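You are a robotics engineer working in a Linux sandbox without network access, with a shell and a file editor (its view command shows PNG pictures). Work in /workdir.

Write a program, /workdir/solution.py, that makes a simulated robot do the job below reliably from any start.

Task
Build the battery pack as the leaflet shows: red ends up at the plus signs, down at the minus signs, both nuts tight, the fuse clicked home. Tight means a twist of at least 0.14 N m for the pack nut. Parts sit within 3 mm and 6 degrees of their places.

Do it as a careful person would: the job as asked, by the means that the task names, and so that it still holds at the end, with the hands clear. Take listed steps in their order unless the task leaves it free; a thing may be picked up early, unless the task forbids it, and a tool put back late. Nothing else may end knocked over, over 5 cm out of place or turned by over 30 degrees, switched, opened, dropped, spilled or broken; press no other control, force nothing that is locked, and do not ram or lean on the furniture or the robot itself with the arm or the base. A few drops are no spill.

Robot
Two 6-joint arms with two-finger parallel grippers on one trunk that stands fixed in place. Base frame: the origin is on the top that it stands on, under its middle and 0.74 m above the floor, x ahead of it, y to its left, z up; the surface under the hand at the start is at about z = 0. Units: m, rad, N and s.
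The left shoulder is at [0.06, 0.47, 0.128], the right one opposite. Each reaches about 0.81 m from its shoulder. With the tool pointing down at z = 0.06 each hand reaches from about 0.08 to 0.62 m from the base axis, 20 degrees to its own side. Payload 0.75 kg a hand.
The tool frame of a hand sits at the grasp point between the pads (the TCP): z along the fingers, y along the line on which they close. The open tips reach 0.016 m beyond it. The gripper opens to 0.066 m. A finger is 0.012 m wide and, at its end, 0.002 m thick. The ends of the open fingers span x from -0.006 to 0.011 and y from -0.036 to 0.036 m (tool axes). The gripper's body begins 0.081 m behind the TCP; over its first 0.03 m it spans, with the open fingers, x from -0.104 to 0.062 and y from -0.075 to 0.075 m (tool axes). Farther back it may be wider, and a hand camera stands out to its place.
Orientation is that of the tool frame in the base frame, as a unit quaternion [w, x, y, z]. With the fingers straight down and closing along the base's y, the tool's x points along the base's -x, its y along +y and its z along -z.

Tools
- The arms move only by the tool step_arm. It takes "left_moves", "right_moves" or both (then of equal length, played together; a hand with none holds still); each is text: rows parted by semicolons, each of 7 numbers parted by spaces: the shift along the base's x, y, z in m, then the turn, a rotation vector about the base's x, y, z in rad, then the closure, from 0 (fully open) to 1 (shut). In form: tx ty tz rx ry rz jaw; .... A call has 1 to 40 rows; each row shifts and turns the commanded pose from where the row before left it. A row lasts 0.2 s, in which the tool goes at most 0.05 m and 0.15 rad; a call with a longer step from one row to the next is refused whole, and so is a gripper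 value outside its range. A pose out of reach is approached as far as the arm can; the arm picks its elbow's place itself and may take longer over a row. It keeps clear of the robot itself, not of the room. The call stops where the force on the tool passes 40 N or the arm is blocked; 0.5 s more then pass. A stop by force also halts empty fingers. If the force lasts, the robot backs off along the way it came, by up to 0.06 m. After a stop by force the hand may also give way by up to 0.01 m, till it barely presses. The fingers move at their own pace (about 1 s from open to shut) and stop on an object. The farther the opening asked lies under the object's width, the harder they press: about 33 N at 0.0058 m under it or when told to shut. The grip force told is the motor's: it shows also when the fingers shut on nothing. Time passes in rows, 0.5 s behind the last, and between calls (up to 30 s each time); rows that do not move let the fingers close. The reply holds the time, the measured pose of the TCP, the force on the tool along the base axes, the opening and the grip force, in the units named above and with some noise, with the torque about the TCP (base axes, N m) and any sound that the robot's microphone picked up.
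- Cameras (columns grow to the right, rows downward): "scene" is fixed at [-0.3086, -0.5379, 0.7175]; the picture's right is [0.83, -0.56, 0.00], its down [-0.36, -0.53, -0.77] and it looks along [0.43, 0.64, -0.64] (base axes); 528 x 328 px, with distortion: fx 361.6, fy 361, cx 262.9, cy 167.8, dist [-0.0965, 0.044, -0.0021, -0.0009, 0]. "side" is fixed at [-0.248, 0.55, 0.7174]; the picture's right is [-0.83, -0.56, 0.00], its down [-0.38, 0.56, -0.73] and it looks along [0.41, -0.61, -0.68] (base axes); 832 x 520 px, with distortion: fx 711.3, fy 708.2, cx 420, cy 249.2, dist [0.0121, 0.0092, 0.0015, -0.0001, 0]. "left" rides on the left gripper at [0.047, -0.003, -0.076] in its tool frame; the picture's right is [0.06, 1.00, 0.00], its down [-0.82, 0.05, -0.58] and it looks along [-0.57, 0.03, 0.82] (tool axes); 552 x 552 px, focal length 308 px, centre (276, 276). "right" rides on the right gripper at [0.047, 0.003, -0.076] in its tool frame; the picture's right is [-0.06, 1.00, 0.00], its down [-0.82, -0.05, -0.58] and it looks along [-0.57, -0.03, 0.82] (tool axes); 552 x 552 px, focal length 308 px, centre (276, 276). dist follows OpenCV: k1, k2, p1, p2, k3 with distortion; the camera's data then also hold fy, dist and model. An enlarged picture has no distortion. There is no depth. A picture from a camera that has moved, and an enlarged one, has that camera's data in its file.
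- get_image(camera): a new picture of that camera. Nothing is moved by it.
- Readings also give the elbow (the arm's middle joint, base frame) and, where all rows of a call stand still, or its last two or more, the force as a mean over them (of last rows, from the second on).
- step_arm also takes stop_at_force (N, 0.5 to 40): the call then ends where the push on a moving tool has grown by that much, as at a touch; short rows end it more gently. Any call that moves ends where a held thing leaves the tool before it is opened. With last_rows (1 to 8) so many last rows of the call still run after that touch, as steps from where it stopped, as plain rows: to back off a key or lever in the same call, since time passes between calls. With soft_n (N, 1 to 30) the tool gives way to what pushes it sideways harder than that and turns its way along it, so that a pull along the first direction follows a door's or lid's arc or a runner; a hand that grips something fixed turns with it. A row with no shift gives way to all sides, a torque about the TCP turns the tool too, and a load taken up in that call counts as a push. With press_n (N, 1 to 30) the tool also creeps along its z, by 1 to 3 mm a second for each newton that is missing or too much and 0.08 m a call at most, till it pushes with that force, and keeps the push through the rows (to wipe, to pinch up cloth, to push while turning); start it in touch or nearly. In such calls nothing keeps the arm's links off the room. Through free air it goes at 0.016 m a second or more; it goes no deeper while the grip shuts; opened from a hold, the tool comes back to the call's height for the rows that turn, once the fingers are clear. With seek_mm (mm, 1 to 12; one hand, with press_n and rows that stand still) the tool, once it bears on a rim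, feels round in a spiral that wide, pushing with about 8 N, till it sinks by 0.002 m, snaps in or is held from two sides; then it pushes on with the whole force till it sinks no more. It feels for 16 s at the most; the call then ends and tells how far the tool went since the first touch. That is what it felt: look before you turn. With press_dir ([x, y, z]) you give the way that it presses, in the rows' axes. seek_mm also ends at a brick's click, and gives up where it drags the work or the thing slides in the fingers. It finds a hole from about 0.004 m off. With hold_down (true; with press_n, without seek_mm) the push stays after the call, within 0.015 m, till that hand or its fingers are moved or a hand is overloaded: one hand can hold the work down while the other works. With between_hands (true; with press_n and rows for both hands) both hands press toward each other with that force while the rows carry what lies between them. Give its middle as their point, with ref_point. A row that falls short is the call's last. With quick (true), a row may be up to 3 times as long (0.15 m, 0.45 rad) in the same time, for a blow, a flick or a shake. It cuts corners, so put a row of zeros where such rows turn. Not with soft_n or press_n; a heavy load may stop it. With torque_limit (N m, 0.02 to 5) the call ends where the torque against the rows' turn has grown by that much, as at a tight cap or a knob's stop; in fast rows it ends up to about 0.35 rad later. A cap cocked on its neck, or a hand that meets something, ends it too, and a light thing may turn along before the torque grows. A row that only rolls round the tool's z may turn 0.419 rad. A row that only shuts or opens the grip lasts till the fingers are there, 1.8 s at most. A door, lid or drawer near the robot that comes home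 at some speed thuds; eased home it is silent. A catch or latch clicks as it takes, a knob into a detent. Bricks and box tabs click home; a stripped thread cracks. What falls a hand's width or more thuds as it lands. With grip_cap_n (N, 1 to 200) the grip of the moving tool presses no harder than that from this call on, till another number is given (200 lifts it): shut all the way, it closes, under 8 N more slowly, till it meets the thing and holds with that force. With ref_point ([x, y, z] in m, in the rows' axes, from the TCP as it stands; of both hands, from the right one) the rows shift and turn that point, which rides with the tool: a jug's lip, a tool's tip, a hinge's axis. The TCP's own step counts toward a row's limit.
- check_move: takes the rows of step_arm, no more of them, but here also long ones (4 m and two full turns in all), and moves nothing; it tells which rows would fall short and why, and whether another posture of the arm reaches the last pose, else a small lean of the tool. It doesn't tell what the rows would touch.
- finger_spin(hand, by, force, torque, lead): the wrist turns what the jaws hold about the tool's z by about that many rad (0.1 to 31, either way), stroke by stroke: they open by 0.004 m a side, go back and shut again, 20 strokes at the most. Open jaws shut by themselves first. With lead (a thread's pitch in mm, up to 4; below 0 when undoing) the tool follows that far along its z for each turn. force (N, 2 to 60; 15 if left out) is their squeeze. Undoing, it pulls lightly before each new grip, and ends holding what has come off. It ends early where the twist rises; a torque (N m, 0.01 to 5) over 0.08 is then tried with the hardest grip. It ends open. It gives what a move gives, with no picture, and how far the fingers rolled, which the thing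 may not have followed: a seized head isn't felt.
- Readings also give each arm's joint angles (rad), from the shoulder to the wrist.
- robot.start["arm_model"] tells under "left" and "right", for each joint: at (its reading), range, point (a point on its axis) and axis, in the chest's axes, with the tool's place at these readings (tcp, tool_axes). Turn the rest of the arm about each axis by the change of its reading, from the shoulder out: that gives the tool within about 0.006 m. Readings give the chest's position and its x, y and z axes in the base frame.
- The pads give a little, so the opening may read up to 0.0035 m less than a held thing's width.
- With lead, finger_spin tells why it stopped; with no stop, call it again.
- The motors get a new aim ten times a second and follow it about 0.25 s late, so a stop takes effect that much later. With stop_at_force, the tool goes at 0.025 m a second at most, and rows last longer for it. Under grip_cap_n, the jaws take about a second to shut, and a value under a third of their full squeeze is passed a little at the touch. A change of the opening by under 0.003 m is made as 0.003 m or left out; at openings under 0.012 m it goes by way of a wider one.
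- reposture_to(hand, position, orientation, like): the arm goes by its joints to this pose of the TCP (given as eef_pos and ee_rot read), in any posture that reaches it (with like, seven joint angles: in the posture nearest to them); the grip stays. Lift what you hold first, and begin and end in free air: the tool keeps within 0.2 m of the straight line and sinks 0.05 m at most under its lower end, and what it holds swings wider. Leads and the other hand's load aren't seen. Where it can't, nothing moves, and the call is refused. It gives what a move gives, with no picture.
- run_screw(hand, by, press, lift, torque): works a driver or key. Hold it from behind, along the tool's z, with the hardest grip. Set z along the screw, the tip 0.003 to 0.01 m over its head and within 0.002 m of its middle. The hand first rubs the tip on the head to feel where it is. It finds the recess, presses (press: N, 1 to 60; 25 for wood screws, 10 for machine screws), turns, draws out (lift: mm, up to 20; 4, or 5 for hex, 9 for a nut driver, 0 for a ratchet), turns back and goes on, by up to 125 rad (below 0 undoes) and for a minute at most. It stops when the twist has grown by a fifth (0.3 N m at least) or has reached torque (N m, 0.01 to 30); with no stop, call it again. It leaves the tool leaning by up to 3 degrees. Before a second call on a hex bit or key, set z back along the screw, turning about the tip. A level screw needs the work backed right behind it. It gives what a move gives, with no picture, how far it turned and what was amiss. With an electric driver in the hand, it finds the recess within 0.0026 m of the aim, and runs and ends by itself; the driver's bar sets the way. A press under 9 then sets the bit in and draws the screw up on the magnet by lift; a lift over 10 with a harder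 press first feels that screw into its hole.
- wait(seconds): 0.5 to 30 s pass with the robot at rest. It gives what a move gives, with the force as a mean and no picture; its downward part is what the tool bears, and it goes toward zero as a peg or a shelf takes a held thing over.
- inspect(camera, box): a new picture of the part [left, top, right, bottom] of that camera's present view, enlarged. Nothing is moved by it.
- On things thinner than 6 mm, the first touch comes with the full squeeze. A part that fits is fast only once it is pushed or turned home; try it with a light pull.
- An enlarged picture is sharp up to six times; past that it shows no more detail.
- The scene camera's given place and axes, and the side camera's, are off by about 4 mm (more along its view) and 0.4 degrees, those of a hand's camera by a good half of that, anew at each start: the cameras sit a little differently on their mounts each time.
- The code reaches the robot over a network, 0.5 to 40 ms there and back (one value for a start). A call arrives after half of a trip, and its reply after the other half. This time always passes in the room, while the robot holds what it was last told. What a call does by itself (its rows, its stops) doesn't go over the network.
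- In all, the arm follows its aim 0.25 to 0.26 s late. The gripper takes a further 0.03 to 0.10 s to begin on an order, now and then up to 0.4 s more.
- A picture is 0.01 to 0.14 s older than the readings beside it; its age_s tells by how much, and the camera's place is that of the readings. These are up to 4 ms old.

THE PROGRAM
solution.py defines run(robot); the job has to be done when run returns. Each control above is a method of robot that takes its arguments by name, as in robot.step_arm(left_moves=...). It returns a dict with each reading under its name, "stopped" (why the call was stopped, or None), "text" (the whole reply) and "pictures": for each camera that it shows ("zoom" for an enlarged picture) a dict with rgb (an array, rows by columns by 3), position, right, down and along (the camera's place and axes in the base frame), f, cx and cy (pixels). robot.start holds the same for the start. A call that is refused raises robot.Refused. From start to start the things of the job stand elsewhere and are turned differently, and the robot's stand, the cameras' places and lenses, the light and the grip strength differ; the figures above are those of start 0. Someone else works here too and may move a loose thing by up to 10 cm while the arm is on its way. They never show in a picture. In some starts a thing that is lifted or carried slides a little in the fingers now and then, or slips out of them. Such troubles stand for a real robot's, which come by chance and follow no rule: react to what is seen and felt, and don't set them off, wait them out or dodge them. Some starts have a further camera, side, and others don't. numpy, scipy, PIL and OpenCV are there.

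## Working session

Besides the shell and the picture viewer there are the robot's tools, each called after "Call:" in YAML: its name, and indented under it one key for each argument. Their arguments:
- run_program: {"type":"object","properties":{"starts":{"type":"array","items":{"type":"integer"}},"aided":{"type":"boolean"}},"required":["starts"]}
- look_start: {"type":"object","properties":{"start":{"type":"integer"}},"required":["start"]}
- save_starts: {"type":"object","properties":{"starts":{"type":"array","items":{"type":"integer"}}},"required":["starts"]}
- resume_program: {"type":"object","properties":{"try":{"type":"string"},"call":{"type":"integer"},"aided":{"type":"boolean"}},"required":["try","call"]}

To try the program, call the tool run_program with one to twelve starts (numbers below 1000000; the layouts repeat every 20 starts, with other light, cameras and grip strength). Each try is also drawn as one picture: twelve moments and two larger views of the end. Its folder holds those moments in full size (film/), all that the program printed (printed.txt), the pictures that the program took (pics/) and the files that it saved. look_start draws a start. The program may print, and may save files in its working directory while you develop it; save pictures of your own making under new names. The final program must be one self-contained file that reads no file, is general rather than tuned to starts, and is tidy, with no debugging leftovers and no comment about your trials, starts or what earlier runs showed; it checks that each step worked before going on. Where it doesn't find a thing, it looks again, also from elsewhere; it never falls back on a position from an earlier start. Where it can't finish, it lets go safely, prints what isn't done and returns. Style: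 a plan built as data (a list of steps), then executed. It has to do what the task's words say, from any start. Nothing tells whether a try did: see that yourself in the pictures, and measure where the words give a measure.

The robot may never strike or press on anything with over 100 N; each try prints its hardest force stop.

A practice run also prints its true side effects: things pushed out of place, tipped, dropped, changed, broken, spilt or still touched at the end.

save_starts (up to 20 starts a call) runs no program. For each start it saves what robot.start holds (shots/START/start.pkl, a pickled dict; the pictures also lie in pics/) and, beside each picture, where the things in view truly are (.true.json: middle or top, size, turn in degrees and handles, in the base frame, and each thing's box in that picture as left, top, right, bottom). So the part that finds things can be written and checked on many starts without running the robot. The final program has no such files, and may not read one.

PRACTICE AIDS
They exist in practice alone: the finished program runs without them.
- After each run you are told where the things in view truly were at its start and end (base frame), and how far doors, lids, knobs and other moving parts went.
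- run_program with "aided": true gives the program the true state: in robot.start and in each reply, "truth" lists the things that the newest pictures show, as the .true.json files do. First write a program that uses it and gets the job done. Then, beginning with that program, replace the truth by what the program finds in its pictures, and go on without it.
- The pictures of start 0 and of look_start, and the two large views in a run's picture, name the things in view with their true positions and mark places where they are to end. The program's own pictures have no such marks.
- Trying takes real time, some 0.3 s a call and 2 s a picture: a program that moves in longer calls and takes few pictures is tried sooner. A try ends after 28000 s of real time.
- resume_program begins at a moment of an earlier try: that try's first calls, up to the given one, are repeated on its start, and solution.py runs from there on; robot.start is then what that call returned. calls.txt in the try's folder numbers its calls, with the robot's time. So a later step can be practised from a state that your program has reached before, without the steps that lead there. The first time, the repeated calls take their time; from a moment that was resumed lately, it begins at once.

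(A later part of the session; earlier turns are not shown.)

```bash
cd /workdir; cat dev/src/i_hands.py
```

```text
# ---------------------------------------------------------------- picking up, handing over and setting down

OVER_POSTS = 0.108
# Where a part is tried, from the place that is seen, while it does not go in: away from the arm's shoulder and across.
# A soft arm slides outward as it is pressed, so the aim is short.
PROBES = np.array([(-0.7, 0), (-1.7, 0), (-1.2, 0.8), (-1.2, -0.8), (0, 0), (-2.8, 0)]) * MM


class Seat:
    """Where a part goes in the holder's frame (mm).

    It slides in by depth and may be let go by one of drops above its place; it is aimed to within aim, at the
    posts where it has any to go over. Seen within leeway of its height, it sits.
    """

    def __init__(self, kind, position, matrix=np.eye(3), depth=0.0, drops=(0,), aim=0.4, posts=(), leeway=3.0):
        self.kind, self.pose, self.aim, self.leeway = kind, pose(np.array(position) * MM, matrix), aim, leeway * MM
        self.depth, self.drops = depth * MM, [drop * MM for drop in drops]
        self.guide = Shape(*(piece for x, y in posts for piece in post_end(x, y, 82))) if posts else None


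class Handler(Traveller):
    """The robot as it takes hold of things and brings them to their seats."""

    def __init__(self, robot):
        super().__init__(robot)
        self.missed, self.filled = [], set()

    def released(self, grasp):
        return float(np.clip(grasp.width + 0.005, 0.02, OPENING))

    def placements(self, arm, thing, grasp, grip, seat):
        """The ways to seat a thing that is held like this: (cost, turn about the seat's axis, drop), the best first."""
        ways = []
        for turn in thing.kind.turns:
            tool = level(self.holder.pose) @ seat.pose @ turn @ inv(grip)
            qs = [arm.chain.solve(raised(tool, rise)) for rise in (0, seat.depth + 0.03)] if tool[2, 2] < -0.85 else [None]
            if any(q is None for q in qs):
                continue
            for drop in seat.drops:
                room = self.room(arm, raised(tool, drop), self.released(grasp), [thing])
                if room > -0.001:
                    cost = arm.chain.strain(qs[1]) + 0.5 * abs(np.cos(qs[1][5])) + drop / 0.004 + max(0.0, 1 - room / 0.002)
                    ways.append((cost + self.whim(), turn, drop))
                    break
        return sorted(ways, key=lambda way: way[0])

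    def hindrance(self, arm, thing, grasp):
        """A cost for what the closing fingers would catch beside a thing, and for each like grasp that has missed."""
        tool = thing.pose @ grasp.pose
        room = min(self.room(arm, tool, width, [thing]) for width in np.linspace(grasp.width, grasp.opening, 4)[:3])
        misses = sum(norm((tool - T)[:3, 3]) < 0.04 and abs(tool[:3, 1] @ T[:3, 1]) > 0.995 for T in self.missed)
        return 5 * np.clip(-room / 0.001, 0, 1) + 2 * misses

    def picks(self, things):
        """The ways to pick up one of these things: (cost, thing, arm, grasp), the best first."""
        ways = []
        for thing, arm in itertools.product(things, self.arms):
            for grasp in thing.kind.grasps:
                tool = thing.pose @ grasp.pose
                qs = [arm.chain.solve(backed(tool, back)) for back in (0, grasp.stand_off)] if tool[2, 2] < -0.7 else [None]
                if any(q is None for q in qs):
                    continue
                room = min(self.room(arm, backed(tool, back), grasp.opening, [thing]) for back in (0, 0.02))
                if room > -0.002 - 0.0006 * self.mishaps:
                    cost = grasp.cost + arm.chain.strain(qs[1]) + 0.2 * abs(qs[1][5]) + 2 * max(0.0, 1 - room / 0.003)
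                    cost += 2 * (1 + tool[2, 2]) + (self.hindrance(arm, thing, grasp) if thing.fallen else 0)
                    ways.append((cost + self.whim(), thing, arm, grasp))
        return sorted(ways, key=lambda way: way[0])

    def meetings(self, giver, thing, held, grip, seat):
        """The ways to pass a thing to the other hand for seating: (cost, giver's tool, taker's grasp), the best first."""
        taker, ways = self.other(giver), []

        def between_hands(grasp, width):
            return Hand.at(held.width).shape.distance(apply(grip @ grasp.pose, Hand.at(width).skin)).min()

        rooms = {grasp: between_hands(grasp, grasp.opening) for grasp in thing.kind.grasps
                 if (self.holder.pose @ seat.pose @ grasp.pose)[2, 2] < -0.97 and between_hands(grasp, grasp.width) > 0}
        ample = 0.014 if thing.kind.wide else 0.003
        grasps = [grasp for grasp, room in rooms.items() if room > np.clip(max(rooms.values()) - 0.0007, 0.0005, ample)]
        for grasp in grasps[::max(1, len(grasps) // 8)]:
            for x, z, heading, pitch, roll in itertools.product((0.13, 0.19, 0.25), (0.17, 0.21), (-90, -65, -115),
                                                                (90, 60, 45), range(0, 360, 45)):
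                tool = looking(taker, (x, 0.02, z), heading, pitch) @ flat(0, 0, 0, roll * DEG)
                offered = tool @ inv(grasp.pose) @ inv(grip)
                mine = giver.chain.solve(offered)
                theirs = None if mine is None else taker.chain.solve(backed(tool, STAND_OFF / 2))
                if theirs is not None:
                    cost = giver.chain.strain(mine) + taker.chain.strain(theirs) + 5 * z + grasp.cost \
                        + 0.12 * np.sum(np.abs(np.r_[mine[[3, 5]], theirs[[3, 5]]]))
                    ways.append((cost + self.whim(), offered, grasp, tool))
        for cost, offered, grasp, tool in sorted(ways, key=lambda way: way[0])[:200]:
            if all(arm.chain.solve(backed(T, back)) is not None
                   and self.room(arm, backed(T, back), grasp.opening, [thing]) > TRAVEL_ROOM
                   for arm, T in ((giver, offered), (taker, tool)) for back in (0, STAND_OFF)) \
                    and self.placements(taker, thing, grasp, inv(grasp.pose), seat):
                yield cost, offered, grasp

    def move_in(self, arm, thing, grasp):
        """From its stand-off, look at a thing and bring the open fingers round it."""
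        for _ in range(3):
            before = thing.pose
            self.sight(arm, thing, spread=OFFERED if self.other(arm).load is thing else None)
            if norm(gap_between(before @ grasp.pose, thing.pose @ grasp.pose)[:3]) < 0.006:
                break
            self.straight(arm, backed(thing.pose @ grasp.pose, grasp.stand_off))
        goal = thing.pose @ grasp.pose
        tips, slack = (0, 0, TIP), within((1, 1, 1.2), (1, 1, 1.5))
        self.straight(arm, backed(goal, grasp.depth + 0.006))
        self.settle(arm, backed(goal, grasp.depth + 0.005), tips, 1.3 * slack, 3)
        self.straight(arm, backed(goal, 0.002), SLOW, free=False)
        for _ in range(3):
            if norm(self.steer(arm, goal, tips, slack, free=False) / slack) < 1.6:
                break

    def close_on(self, arm, thing, grasp):
        self.move_in(arm, thing, grasp)
        self.set_jaw(arm, 0)
        trace("  closed on", str(thing), arm.side, arm.width, gap_between(arm.tool, thing.pose @ grasp.pose) * np.repeat([1e3, 57.3], 3))  #dev
        if not self.holds(arm, grasp):
            self.missed.append(thing.pose @ grasp.pose)
            self.scene.misses += [(thing.kind, thing.pose[:2, 3])] * bool(arm.width < 0.003)
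            self.set_jaw(arm, grasp.opening)
            self.straight(arm, backed(arm.tool, grasp.stand_off))
            thing.sure = self.other(arm).load is thing
            raise Trouble(f"the fingers missed the {thing}")
        arm.load, arm.grasp, arm.grip = thing, grasp, inv(arm.tool) @ thing.pose
        arm.grip[1, 3] = inv(grasp.pose)[1, 3]

    def holds(self, arm, grasp):
        return grasp.width - 0.004 < arm.width < grasp.widest

    def let_go(self, arm, opening):
        """Open the fingers; where they meet something on the way, they stop pressing on it."""
        arm.load = None
        self.set_jaw(arm, opening)
        if arm.width < opening - 0.004:
            self.set_jaw(arm, arm.width)

    def pick(self, thing, arm, grasp):
        trace("pick", str(thing), arm.side, thing.pose[:3, 3] / MM, "yaw", yaw_of(thing.pose @ grasp.pose) / DEG)  #dev
        self.travel(arm, backed(thing.pose @ grasp.pose, grasp.stand_off), grasp.opening)
        self.close_on(arm, thing, grasp)
        self.straight(arm, raised(arm.tool, 0.03))

    def tell_ends(self, arm, thing, grasp):
        """See from its face which way round a flat part is, as its back does not tell; returns the grasp that is then at hand."""
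        view, tool = self.view(arm, thing.corners), thing.pose @ grasp.pose
        found = best_of(refine(view, thing.shape, [thing.pose @ flat(0, 0, 0, turn + off * DEG) for off in (0, -4, 4)],
                               0.012, OFFERED, thing.pose[:3, :3]) for turn in (0, np.pi))
        trace("  ends", found.share, found.count, gap_between(thing.pose, found.pose) * np.repeat([1e3, 57.3], 3))  #dev
        keep("ends", view, [(thing.shape, found.pose)])  #dev
        if found.merit > SEEN:
            self.note_sighting(thing, found)
        return min(thing.kind.grasps, key=lambda other: norm(gap_between(tool, thing.pose @ other.pose) / within((10,) * 3, (10,) * 3)))

    def hand_over(self, giver, seat):
        taker, thing = self.other(giver), giver.load
        _, offered, grasp = next(self.meetings(giver, thing, giver.grasp, giver.grip, seat), (None, None, None))
        if grasp is None:
            raise Trouble(f"the {thing} cannot be handed over")
        trace("hand over", offered[:3, 3] / MM, offered[:3, 2], giver.chain.solve(offered) / DEG, taker.chain.solve(offered @ giver.grip @ grasp.pose) / DEG)  #dev
        self.travel(giver, offered)
        self.travel(taker, backed(thing.pose @ grasp.pose, STAND_OFF), grasp.opening, make_way=False)
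        self.close_on(taker, thing, self.tell_ends(taker, thing, grasp) if thing.kind.wide else grasp)
        self.let_go(giver, giver.grasp.opening)
        self.straight(giver, backed(giver.tool, STAND_OFF))
        return taker

    def best_pick(self, seat):
        """The best way to pick up a part for a seat, and whether it can then be seated without being put down."""
        picks, tried = self.picks(self.scene.found(seat.kind)), {}
        picks.sort(key=lambda way: way[0] + 10 * norm((way[1].pose - self.holder.pose)[:2, 3]))
        if not picks:
            raise Trouble(f"no {seat.kind.name} can be picked up")
        for _, thing, arm, grasp in picks:
            key = (arm, round((seat.pose @ grasp.pose)[2, 2], 1), None if thing.kind.round else grasp)
            if key not in tried:
                tried[key] = self.placements(arm, thing, grasp, inv(grasp.pose), seat)
            if tried[key]:
                return (thing, arm, grasp), True
        for _, thing, arm, grasp in picks[:6]:
            if any(self.meetings(arm, thing, grasp, inv(grasp.pose), seat)):
                return (thing, arm, grasp), True
        return picks[0][1:], False

    def fetch(self, seat):
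        """Get a part for a seat into a hand that can put it there."""
        if not any(arm.load for arm in self.arms):
            if not self.scene.found(seat.kind):
                self.survey(seat.kind)
            for thing in self.scene.found(seat.kind):
                if thing.fallen:
                    self.examine(thing)
            if not seat.kind.round and self.scene.found(seat.kind):
                self.uncover(self.scene.found(seat.kind)[0])
            way, fit_to_seat = self.best_pick(seat)
            if not fit_to_seat:
                self.move_aside(*way)
                way, _ = self.best_pick(seat)
            self.pick(*way)
        arm = next(arm for arm in self.arms if arm.load)
        return arm if self.placements(arm, arm.load, arm.grasp, arm.grip, seat) else self.hand_over(arm, seat)

    def set_down(self, arm, T):
        """Put the load down at a pose on the table."""
        thing, tool = arm.load, T @ inv(arm.grip)
        self.travel(arm, raised(tool, 0.02))
        lowest = apply(tool, Hand.at(arm.grasp.opening).skin)[:, 2].min()
        self.straight(arm, raised(tool, max(-0.001, 0.004 - lowest)), SLOW, free=False)
        self.let_go(arm, arm.grasp.opening)
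        thing.pose = T
        self.straight(arm, backed(arm.tool, arm.grasp.stand_off + 0.01))
        if thing.fallen or thing.kind is FUSE:
            self.examine(thing)
        else:
            self.sight(arm, thing)

    def put_aside(self, arm):
        """Put the load down on the bare table, at the nearest place with room; a fuse on edge is tipped to fall flat."""
        thing, ways = arm.load, []
        upright = thing.kind.at_rest(thing.pose)[:3, :3]
        if thing.kind is FUSE and abs(upright[2, 0]) > 0.9:
            upright = upright @ about_z(35 * DEG)
        height = -(thing.shape.corners @ upright[2]).min()
        for x, y, turn in itertools.product(np.arange(0, 0.45, 0.02), np.arange(-0.38, 0.39, 0.02), range(-90, 91, 30)):
            T = pose((x, y, height), about_z(turn * DEG) @ upright)
            ways.append((norm(T[:2, 3] - thing.pose[:2, 3]) + abs(turn) / 3000 + self.whim() / 20, T))
        ground = thing.kind.skin[::5]
        for _, T in sorted(ways, key=lambda way: way[0]):
            points, tool = apply(T, ground) * (1, 1, 0) + (0, 0, 0.008), T @ inv(arm.grip)
            crowding = thing is not self.holder and norm(T[:2, 3] - self.holder.pose[:2, 3]) < 0.15
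            if crowding or self.scene.distance(points, [thing], floor=False).min() < 0.015:
                continue
            qs = [arm.chain.solve(raised(tool, rise)) for rise in (0, 0.06)]
            if all(q is not None and arm.chain.strain(q) < 0.3 for q in qs) \
                    and self.room(arm, raised(tool, 0.004), arm.grasp.opening, [thing]) > 0:
                trace("aside", str(thing), T[:3, 3] / MM)  #dev
                return self.set_down(arm, T)
        raise Trouble(f"there is no room to put down the {thing}")

    def move_aside(self, thing, arm, grasp):
        self.pick(thing, arm, grasp)
        self.sight_load(arm)
        self.put_aside(arm)

    def uncover(self, thing):
        """Put aside whatever lies on a thing."""
        lifted = np.vstack([apply(raised(thing.pose, rise), thing.kind.skin) for rise in (0.006, 0.012, 0.02)])
        for other in [other for kind in LOOSE for other in self.scene.found(kind) if other is not thing]:
            if other.shape.distance(apply(inv(other.pose), lifted)).min() < -0.0005 and other.corners[:, 2].max() > thing.corners[:, 2].max():
                for _, *way in self.picks([other])[:1]:
                    self.move_aside(*way)

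    def clear_over(self, arm, tool):
        """A tool pose raised so far that the load passes over the holder's posts."""
        return raised(tool, OVER_POSTS - apply(tool @ arm.grip, arm.load.shape.corners)[:, 2].min())

    def lookouts(self, arm, seat, over):
        """Tool poses on either side of a place over a seat, from which the holder shows past the load."""
        thing, holder = arm.load, self.holder
        for side in sorted((1, -1), key=lambda side: -side * over[:2, 1] @ (arm.tool - over)[:2, 3]):
            ways = []
            for x, y in itertools.product((0, 0.025, -0.025, 0.05, -0.05), (0.015, 0.03, 0.045, 0.07, 0.1, 0.13)):
                tool = shifted(over, unit(over[:3, 0] * (1, 1, 0)) * x + unit(over[:3, 1] * (1, 1, 0)) * side * y)
                if arm.chain.solve(tool) is not None and self.room(arm, tool, arm.width, load=(thing, arm.grip)) > TRAVEL_ROOM:
                    view = arm.outlook(tool, [(thing.shape, tool @ arm.grip), (holder.shape, holder.pose)])
                    edges = [len(view.outline(shape, holder.pose)[0]) for shape in (holder.shape, seat.guide) if shape]
                    slant = norm((view.camera - holder.pose @ seat.pose)[:2, 3])
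                    if edges[0] > 60:
                        ways.append((np.sum(np.log1p(edges)) - 6 * (norm((x, y)) + slant) + 0.3 * self.dice.random(), tool))
            if ways:
                yield max(ways, key=lambda way: way[0])[1]

    def sight_seat(self, arm, seat):
        """Measure the holder, and then the posts that a part has to go over; tells the holder's pose to aim by."""
        holder = self.holder
        self.sight(arm, holder)
        if not seat.guide:
            return holder.pose
        view = self.view(arm, apply(holder.pose, seat.guide.corners)).behind(self.scene.cover(holder))
        found = refine(view, seat.guide, [holder.pose], 0.002, (1, 1, 0.1, 0.05, 0.05, 0.3 if seat.kind.wide else 0.05))
        trace("  guide", found.share, found.count, six_of(inv(holder.pose) @ found.pose) * np.repeat([1e3, 57.3], 3))  #dev
        keep("guide", view, [(seat.guide, found.pose)])  #dev
        return found.pose if found.merit > SEEN else holder.pose

    def line_up(self, arm, seat):
        """From either side of its seat, measure the holder and the grip; tells the seated tool pose and the drop."""
        _, turn, _ = self.seatings(arm, seat)[0]
        over, base = self.clear_over(arm, self.holder.pose @ seat.pose @ turn @ inv(arm.grip)), None
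        for tool in list(self.lookouts(arm, seat, over)) or [over]:
            self.travel(arm, tool)
            self.sight_load(arm)
            seen = self.sight_seat(arm, seat)
            if base is not None: trace("  views differ", (gap_between(base @ seat.pose, seen @ seat.pose)) * np.repeat([1e3, 57.3], 3))  #dev
            base = seen if base is None or norm(gap_between(base, seen)[:3]) > 0.005 else between(base, seen, 0.5)
        _, turn, drop = min(self.seatings(arm, seat), key=lambda way: way[0] + 5 * norm(rotvec((way[1] @ inv(turn))[:3, :3])))
        return base @ seat.pose @ turn @ inv(arm.grip), drop

    def seatings(self, arm, seat):
        ways = self.placements(arm, arm.load, arm.grasp, arm.grip, seat)
        if not ways:
            raise Trouble(f"the {arm.load} sits badly in the fingers")
        return ways

    def enter(self, arm, goal, seat, probe):
        """Come down to where the load begins to slide in, and a little into its seat; tells if it went in."""
        outward = unit((goal[:3, 3] - arm.chain.shoulder) * (1, 1, 0))
        goal = shifted(goal, probe @ (outward, np.cross(EZ, outward)))
        seated, rim = goal @ arm.grip, raised(goal, seat.depth)
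        lead = apply(inv(goal), np.r_[seated[:2, 3], apply(seated, arm.load.shape.corners)[:, 2].min()])
        slack = within((seat.aim, seat.aim, 1.5), (0.6, 0.6, 0.4 if arm.load.kind.wide else 1.5))
        self.straight(arm, self.clear_over(arm, goal))
        self.straight(arm, raised(rim, 0.012))
        for height in (0.008, 0.005):
            self.steer(arm, raised(rim, height), lead, slack)
        self.settle(arm, raised(rim, 0.0035), lead, slack, 8)
        trace("  over", gap_between(arm.tool @ pose(lead), raised(rim, 0.0035) @ pose(lead)) * np.repeat([1e3, 57.3], 3))  #dev
        self.steer(arm, raised(rim, -0.002), lead, slack, free=False)
        way = min(0.008, seat.depth - seat.drops[0] + 0.001)
        if way > 0.003:
            self.straight(arm, raised(pose(np.r_[arm.tool[:2, 3], rim[2, 3]], arm.tool[:3, :3]), -way), SLOW, free=False)
        trace("  entered", gap_between(arm.tool @ pose(lead), raised(rim, -way) @ pose(lead)) * np.repeat([1e3, 57.3], 3))  #dev
        return arm.tool[2, 3] < rim[2, 3] - way / 2

    def slide_in(self, seat):
        """Bring a part, slide it into its seat, let go and see that it sits."""
        if self.mishaps and self.is_in(seat):
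            return
        arm = self.fetch(seat)
        thing = arm.load
        for probe in PROBES:
            goal, drop = self.line_up(arm, seat)
            was = arm.grip
            if self.enter(arm, goal, seat, probe):
                self.straight(arm, raised(goal, drop), SLOW, free=False)
                trace("  down", drop, gap_between(arm.tool, raised(goal, drop)) * np.repeat([1e3, 57.3], 3))  #dev
                self.sight_load(arm)
                trace("  held at", six_of(inv(goal @ was) @ thing.pose) * np.repeat([1e3, 57.3], 3))  #dev
                if thing.pose[2, 3] < (goal @ was)[2, 3] + (seat.depth + 2 * drop) / 3 and angle_between(thing.pose[:3, 2], (goal @ was)[:3, 2]) < 5 * DEG:
                    break
            keep("stuck", self.view(arm), [])  #dev
            self.straight(arm, self.clear_over(arm, arm.tool))
        else:
            raise Trouble(f"the {thing} does not go in")
        self.leave(arm, seat)

    def leave(self, arm, seat):
        """Let go of a part in its seat and see that it sits."""
        thing = arm.load
        self.let_go(arm, self.released(arm.grasp))
        self.straight(arm, raised(arm.tool, seat.depth + 0.025))
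        self.set_jaw(arm, OPENING)
        thing.pose = self.holder.pose @ seat.pose
        if not self.sits(arm, thing, seat, self.view(arm, np.vstack([self.holder.corners, thing.corners]))):
            raise Trouble(f"the {thing} does not sit")

    def sits(self, arm, thing, seat, view, reach=0.008):
        """Tells if a picture shows a part in its seat; from then on it counts as a piece of the holder.

        A wide part hides the holder, and gets down to its height only with the posts through its holes.
        """
        if not thing.kind.wide:
            self.sight(arm, self.holder, view, reach)
        target = thing.pose = self.holder.pose @ seat.pose
        self.sight(arm, thing, view, spread=(2, 2, 8, 2, 2, 2))
        off = gap_between(target, thing.pose)
        trace("  seated", off * np.repeat([1e3, 57.3], 3))  #dev
        if norm(off[:2]) > (0.008 if thing.kind.wide else 0.003 + 0.25 * abs(off[2])) or norm(off[3:5]) > 6 * DEG \
                or not -seat.leeway < off[2] < seat.drops[0] + seat.leeway or abs(off[5]) > 8 * DEG and not thing.kind.round:
            return False
        if thing.kind.wide:
            self.holder.pose = level(thing.pose @ inv(seat.pose))
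        self.holder.kind = self.holder.kind.joined(thing.kind, seat.pose)
        self.scene.things.remove(thing)
        self.filled.add(seat)
        return True

    def look_at_pack(self, arm):
        self.hover(arm, self.holder.pose[:3, 3] + 0.17 * EZ)
        self.sight(arm, self.holder, reach=0.02)

    def is_in(self, seat):
        """After a mishap, see whether a part has got into its seat all the same."""
        if seat in self.filled or any(arm.load for arm in self.arms):
            return seat in self.filled
        place, things = (self.holder.pose @ seat.pose)[:3, 3], self.scene.all(seat.kind)
        arm = self.left if place[1] > 0 else self.right
        thing = min(things, key=lambda one: one.sure and norm(one.pose[:3, 3] - place))
        self.hover(arm, self.holder.pose[:3, 3] + 0.17 * EZ)
        view = self.view(arm, self.holder.corners + 0.02 * np.sign(self.holder.corners - place))
        last, doubtful = (thing.pose, thing.sure), thing.sure and norm(thing.pose[:3, 3] - place) > 0.02
        with contextlib.suppress(Trouble):
            if self.sits(arm, thing, seat, view, 0.02):
                for other in things if doubtful else ():
                    other.sure = False
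                return True
        thing.pose, thing.sure = last
        if not self.holder.sure:
            raise Trouble("the holder is not where it was")
        return False
```

```bash
cd /workdir; cat dev/src/j_job.py
```

```text
# ---------------------------------------------------------------- the job

CELL_SEATS = [Seat(CELL, (x, y, 42), np.eye(3) if is_plus(x, y) else OVER, 20, (0, 3, 6), 0.6, leeway=7) for x, y in SOCKETS]
PLATE_SEAT = Seat(PLATE, (0, 0, 78.3), depth=20.5, posts=POSTS)
BOARD_SEAT = Seat(BOARD, (0, 0, 82), depth=15, posts=POSTS)
NUT_SEATS = [Seat(NUT, (x, y, 95), depth=12, drops=(5.5,), posts=[(x, y)]) for x, y in POSTS]
FUSE_SEAT = Seat(FUSE, (0, -9, 104), depth=6.5, drops=(5.5,))

SPINNING = grasps_over_end(0, -1, 9, 20, 4, 0)
TWISTING = grasps_over_end(0, -1, 10, 20, 4, 2.5)
STEADYING = [Grasp((0, 0, -4), spin @ about_y(lean * DEG) @ -EZ, way * spin @ EY, 4.5, 20, 6)
             for spin in around(12) for lean in (40, 55) for way in (1, -1)]
LIGHT_HOLD = 0.0173
# One hand alone spins a nut only part of the way (rad), since a nut that meets the board drags the pack along.
LEAD, FREE_SPIN, WHOLE_SPIN, LONG_STROKE = 0.8 * MM / (2 * np.pi), 26, 46, 4.7
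TWIST_IDLE, TWIST_NEEDED, TWIST_AIMED, WRIST_FRICTION = 0.055, 0.14, 0.2, 0.035
# Twisting ends after so many strokes over such a twist; in the end the fingers slip on the nut.
TWISTS_ENOUGH = ((1, TWIST_AIMED), (3, 0.175), (7, TWIST_NEEDED), (16, TWIST_IDLE))


class Job(Handler):
    """The steps of the leaflet."""

    def __init__(self, robot):
        super().__init__(robot)
        self.spun, self.clicked = dict.fromkeys(NUT_SEATS, 0.0), False

    def prepare(self):
        self.survey(CELL, PLATE, BOARD, FUSE)

    def awkwardness(self, T, hemmed=()):
        """How far the holder would be from where both arms work well, and from leaving room round hemmed things."""
        posts = apply(T, [(x * MM, y * MM, 0) for x, y in POSTS])
        spans = [norm((post - arm.chain.shoulder)[:2]) for post in posts for arm in self.arms]
        gaps = [np.linalg.norm(apply(T, HOLDER.shape.corners)[:, :2] - thing.pose[:2, 3], axis=1).min() for thing in hemmed]
        return max(0.0, max(spans) - 0.53, 0.14 - posts[:, 0].min()) + 2 * max(0.0, 0.08 - min(gaps, default=1))

    def place_holder(self, tolerance=0.0, hemmed=()):
        """Set the holder where both hands reach all of it."""
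        holder = self.holder
        if self.awkwardness(holder.pose, hemmed) <= tolerance:
            return
        spots = [flat(x, y, 0, yaw_of(holder.pose) + turn * DEG) for x in np.arange(0.13, 0.32, 0.01)
                 for y in np.arange(-0.1, 0.1, 0.01) for turn in range(-90, 91, 15)]
        spots.sort(key=lambda T: 10 * self.awkwardness(T, hemmed) + norm(gap_between(holder.pose, T) * (1, 1, 1, 0, 0, 0.06)))
        picks = self.picks([holder])
        for T in spots:
            if self.scene.distance(apply(raised(T, 0.005), HOLDER.skin), [holder]).min() < 0.004:
                continue
            for _, _, arm, grasp in picks:
                if all(arm.chain.solve(backed(T @ grasp.pose, back)) is not None for back in (0, grasp.stand_off + 0.015)) \
                        and self.room(arm, T @ grasp.pose, grasp.opening, [holder]) > 0:
                    trace("holder to", T[:2, 3] / MM, yaw_of(T) / DEG, "from", holder.pose[:2, 3] / MM, yaw_of(holder.pose) / DEG)  #dev
                    self.pick(holder, arm, grasp)
                    return self.set_down(arm, T)
        raise Trouble("there is no room for the holder")

    def reaches(self, arm, T, grasps, roll=0.0):
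        """The grasps of a thing at T that an arm reaches, with its wrist best at this roll: (cost, grasp), the best first."""
        ways = []
        for grasp in grasps:
            qs = [arm.chain.solve(backed(T @ grasp.pose, back)) for back in (0, STAND_OFF)]
            if all(q is not None for q in qs):
                ways.append((arm.chain.strain(qs[1]) + 0.2 * (abs(qs[1][3]) + abs(arm.chain.sign * qs[1][5] + roll)) + self.whim(), grasp))
        return sorted(ways, key=lambda way: way[0])

    def nut_in(self, seat):
        """The nut in a seat, as far down its post as it has been spun."""
        nut = Thing(NUT)
        nut.pose = raised(self.holder.pose @ seat.pose, max(0.0, 0.005 - LEAD * self.spun[seat]))
        return nut

    def centre_on(self, arm, nut, grasp):
        """Look at a nut between the open fingers, and bring them evenly round it again."""
        self.sight(arm, nut, reach=0.005)
        goal = pose(apply(nut.pose, grasp.pose[:3, 3]), swing(arm.tool[:3, 2], -EZ) @ arm.tool[:3, :3])
        self.settle(arm, goal, (0, 0, TIP), within((0.8, 0.8, 1.2), (1.5, 1.5, 5)), 3)

    def spin(self, arm, nut, grasp, stroke, step):
        """One stroke on a nut with a light hold, which ends where the twist grows; tells how far it went."""
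        start, tool = arm.rolled, arm.tool
        stopped = self.roll(arm, LIGHT_HOLD, stroke, step, torque_limit=0.07)
        turned = arm.rolled - start if stopped else stroke
        if stopped:
            self.set_jaw(arm, 0.04)
            self.straight(arm, raised(arm.tool, STAND_OFF))
            self.travel(arm, raised(tool, STAND_OFF), grasp.opening, make_way=False)
            self.move_in(arm, nut, grasp)
        else:
            self.roll(arm, grasp.opening, -stroke)
            self.centre_on(arm, nut, grasp)
        trace("  stroke", turned, stopped and stopped[:70], (nut.pose[2, 3] - 0.095) / MM, truly(self, "nut", "holder"))  #dev
        return turned

    def run_down(self, seat):
        """Spin a nut most of the way down its post."""
        nut = self.nut_in(seat)
        ways = [(cost, arm, grasp) for arm in self.arms for cost, grasp in self.reaches(arm, nut.pose, SPINNING, -LONG_STROKE / 2)]
        if not ways:
            raise Trouble("the nut is out of reach")
        _, arm, grasp = min(ways, key=lambda way: way[0] + 10 * norm((way[1].tool - nut.pose)[:3, 3]))
        self.rest(self.other(arm))
        self.travel(arm, backed(nut.pose @ grasp.pose, STAND_OFF), grasp.opening)
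        self.move_in(arm, nut, grasp)
        top, before = nut.pose[2, 3], self.spun[seat]
        for _ in range(10):
            if self.spun[seat] < FREE_SPIN:
                self.spun[seat] += self.spin(arm, nut, grasp, LONG_STROKE / 2 - arm.rolled, 0.4)
        self.straight(arm, raised(arm.tool, STAND_OFF))
        if top - nut.pose[2, 3] < LEAD * (self.spun[seat] - before) - 0.0027:
            self.spun[seat] = before
            raise Trouble("the nut does not run down")
        self.look_at_pack(arm)

    def twosome(self, nut, held):
        """Which hand turns a nut, how and by what stroke, and how the other one steadies the pack by the nut that is held."""
        holds = {arm: [(cost, hold) for cost, hold in self.reaches(arm, held, STEADYING)
                       if all(self.room(arm, backed(held @ hold.pose, back), hold.opening) > 0 for back in (0, STAND_OFF))]
                 for arm in self.arms}
        for stroke, least in ((2.0, 0.025), (2.0, 0.012), (1.2, 0.012), (0.7, 0.012), (0.7, TRAVEL_ROOM)):
            swept = [flat(0, 0, -back, turn) for back in (0, STAND_OFF) for turn in np.linspace(0, stroke, 5)]
            ways = [(cost + extra, arm, grasp, hold) for arm in self.arms
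                    for cost, grasp in self.reaches(arm, nut, TWISTING, -stroke / 2)
                    if stroke - arm.chain.sign * arm.chain.solve(nut @ grasp.pose)[5] < HIGHEST[5] - 0.15
                    for extra, hold in holds[self.other(arm)]]
            for _, arm, grasp, hold in sorted(ways, key=lambda way: way[0]):
                helper, turning = Hand.at(hold.opening).shape, Hand.at(grasp.opening).skin[::3]
                if all(helper.distance(apply(inv(held @ hold.pose) @ nut @ grasp.pose @ T, turning)).min() > least for T in swept):
                    trace("  twosome", stroke, least, arm.side, arm.chain.solve(nut @ grasp.pose) / DEG, self.other(arm).chain.solve(held @ hold.pose) / DEG)  #dev
                    return arm, grasp, stroke, hold
        raise Trouble("the hands do not both reach the pack")

    def twist(self, arm, grasp):
        """One short, hard stroke on a nut; tells the highest twist (N m) that it took, as a mean of three readings."""
        self.set_jaw(arm, 0)
        if not self.holds(arm, grasp):
            raise Trouble("the fingers missed the nut")
        start, felt = arm.tool, []
        for _ in range(7):
            self.roll(arm, 0, 0.09, 0.05)
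            felt.append(-arm.tool[:3, 2] @ self.reply[arm.side + "_torque"] - WRIST_FRICTION)
            strayed = norm((arm.tool - start)[:2, 3])
            trace("   twist", arm.rolled / DEG, "lag", -arm.chain.sign * (arm.aimed - arm.read)[5] / DEG, "T", felt[-1], "strayed", strayed / MM, arm.width, self.reply[arm.side + "_grasp_force"])  #dev
            if len(felt) > 2 and (np.mean(felt[-3:]) > TWIST_AIMED or strayed > 0.003):
                break
        self.roll(arm, grasp.opening, gap_between(arm.tool, start)[3:] @ start[:3, 2])
        return np.convolve(felt, np.ones(3) / 3, "valid").max()

    def tighten(self, seat, other_seat):
        """Turn a nut till it is tight, while the other hand keeps the pack from turning along."""
        nut, held = self.nut_in(seat), self.nut_in(other_seat)
        arm, grasp, stroke, hold = self.twosome(nut.pose, held.pose)
        helper = self.other(arm)
        self.travel(helper, backed(held.pose @ hold.pose, STAND_OFF), hold.opening)
        self.move_in(helper, held, hold)
        self.set_jaw(helper, LIGHT_HOLD)
        self.travel(arm, backed(nut.pose @ grasp.pose, STAND_OFF), grasp.opening, make_way=False)
        self.move_in(arm, nut, grasp)
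        twists, idle = [], self.spun[seat] < WHOLE_SPIN
        for _ in range(40):
            if idle:
                turned = self.spin(arm, nut, grasp, stroke, 0.25)
                self.spun[seat] += turned
                idle = turned == stroke and self.spun[seat] < WHOLE_SPIN
                continue
            twists.append(self.twist(arm, grasp))
            trace("  twists", np.array(twists), truly(self, "nut", "holder"))  #dev
            self.spun[seat] = WHOLE_SPIN if twists[-1] > 2 * TWIST_IDLE else self.spun[seat]
            if any(sum(twist > least for twist in twists) >= count for count, least in TWISTS_ENOUGH):
                break
            self.centre_on(arm, nut, grasp)
            idle = max(twists) < TWIST_IDLE
        self.straight(arm, raised(arm.tool, STAND_OFF))
        self.set_jaw(helper, hold.opening)
        self.straight(helper, backed(helper.tool, STAND_OFF))
        self.rest(helper)
        self.look_at_pack(arm)
        if max(twists, default=0) < TWIST_NEEDED:
            raise Trouble("the nut does not get tight")

    def push_in(self, seat):
        """Bring the fuse and press it into its socket till it clicks."""
        if self.clicked and self.is_in(seat):
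            return
        arm = self.fetch(seat)
        for probe in PROBES - PROBES[0]:
            goal, _ = self.line_up(arm, seat)
            self.enter(arm, goal, seat, probe)
            trace(truly(self, "fuse", "holder"))  #dev
            self.clicked = self.press(arm, range(15, 51, 4)) or arm.tool[2, 3] < goal[2, 3] + 0.002
            if self.clicked:
                self.view(arm); trace(truly(self, "fuse", "holder"))  #dev
                return self.leave(arm, seat)
            self.straight(arm, self.clear_over(arm, arm.tool))
        raise Trouble("the fuse does not click home")

    def finish(self):
        for arm in self.arms:
            self.rest(arm)

    def withdraw(self):
        """Let go of whatever is not being carried, and take both hands out of the way."""
        for arm in self.arms:
            if arm.load in (None, self.other(arm).load):
                self.let_go(arm, min(OPENING, arm.width + 0.012))
        for arm in self.arms:
            ways = [backed(arm.tool, STAND_OFF), raised(arm.tool, STAND_OFF), shifted(arm.tool, STAND_OFF * (EX + EZ))]
            for goal in ways if arm.tool[2, 3] < 0.22 else ():
                with contextlib.suppress(Blocked):
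                    self.straight(arm, goal)
                    break
        self.finish()

    def recover(self, seat=None):
        """Get ready to try a step again: see where everything is now, and give up a grip that has failed twice.

        The pack is moved where it has strayed, or where a part beside it cannot be seen or picked up.
        """
        self.withdraw()
        if self.scene.floor > 0:
            return
        if seat and seat.kind.wide and self.holder.sure:
            self.is_in(seat)
        self.survey()
        for arm in self.arms:
            if arm.load and (self.mishaps % 2 == 0 or arm.load.kind is not self.wanted):
                self.put_aside(arm)
        wanted = self.scene.found(self.wanted)
        hemmed = wanted if self.mishaps > 1 and not self.picks(wanted) else ()
        hemmed = hemmed or [thing for thing in self.scene.all(self.wanted) if thing.fallen and self.mishaps % 4 == 0]
        if (hemmed or self.mishaps % 2) and not any(arm.load for arm in self.arms):
            self.place_holder(0.012, hemmed)

    def carry_out(self, words, step, *details):
        """Try a step till it works; tells whether it did."""
        self.wanted = details[0].kind if details else None
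        for self.mishaps in range(TRIES):
            try:
                if self.mishaps:
                    self.recover(*details[:1])
                step(self, *details)
                return True
            except Exception as trouble:
                print(f"Trouble while trying to {words}: {trouble}.")
                if not isinstance(trouble, Trouble): import traceback; trace(traceback.format_exc())  #dev
                trace("TROUBLE", trouble)  #dev
                pickle.dump(_LOG, open("log.pkl", "wb"))  #dev
        return False

    def give_up(self):
        """Put down what is held and take the hands away, as far as that goes."""
        for step in (self.withdraw, *(lambda arm=arm: arm.load and self.put_aside(arm) for arm in self.arms), self.finish):
            try:
                step()
            except Exception as trouble:
                print(f"Trouble while giving up: {trouble}.")


TRIES = 10
PLAN = [("calibrate the arms", Job.calibrate), ("find the parts", Job.prepare), ("set the holder", Job.place_holder),
        *[("put in a cell", Job.slide_in, seat) for seat in CELL_SEATS],
        ("put on the contact plate", Job.slide_in, PLATE_SEAT), ("put on the board", Job.slide_in, BOARD_SEAT),
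        *[step for seat in NUT_SEATS for step in (("put on a nut", Job.slide_in, seat), ("run a nut down", Job.run_down, seat))],
        ("tighten the second nut", Job.tighten, *NUT_SEATS[::-1]), ("tighten the first nut", Job.tighten, *NUT_SEATS),
        ("push in the fuse", Job.push_in, FUSE_SEAT), ("take the hands away", Job.finish)]


def run(robot):
    job = Job(robot)
    job, first = resumed(robot)  #dev
    for number, step in enumerate(PLAN):
        if number < first or LAST and number >= LAST: continue  #dev
        checkpoint(job, number, step[0])  #dev
        if not job.carry_out(*step):
            job.give_up()
            print("Not done: " + "; ".join(words for words, *_ in PLAN[number:]) + ".")
            return
    checkpoint(job, number + 1, "end")  #dev
    print("The pack is built.")
```

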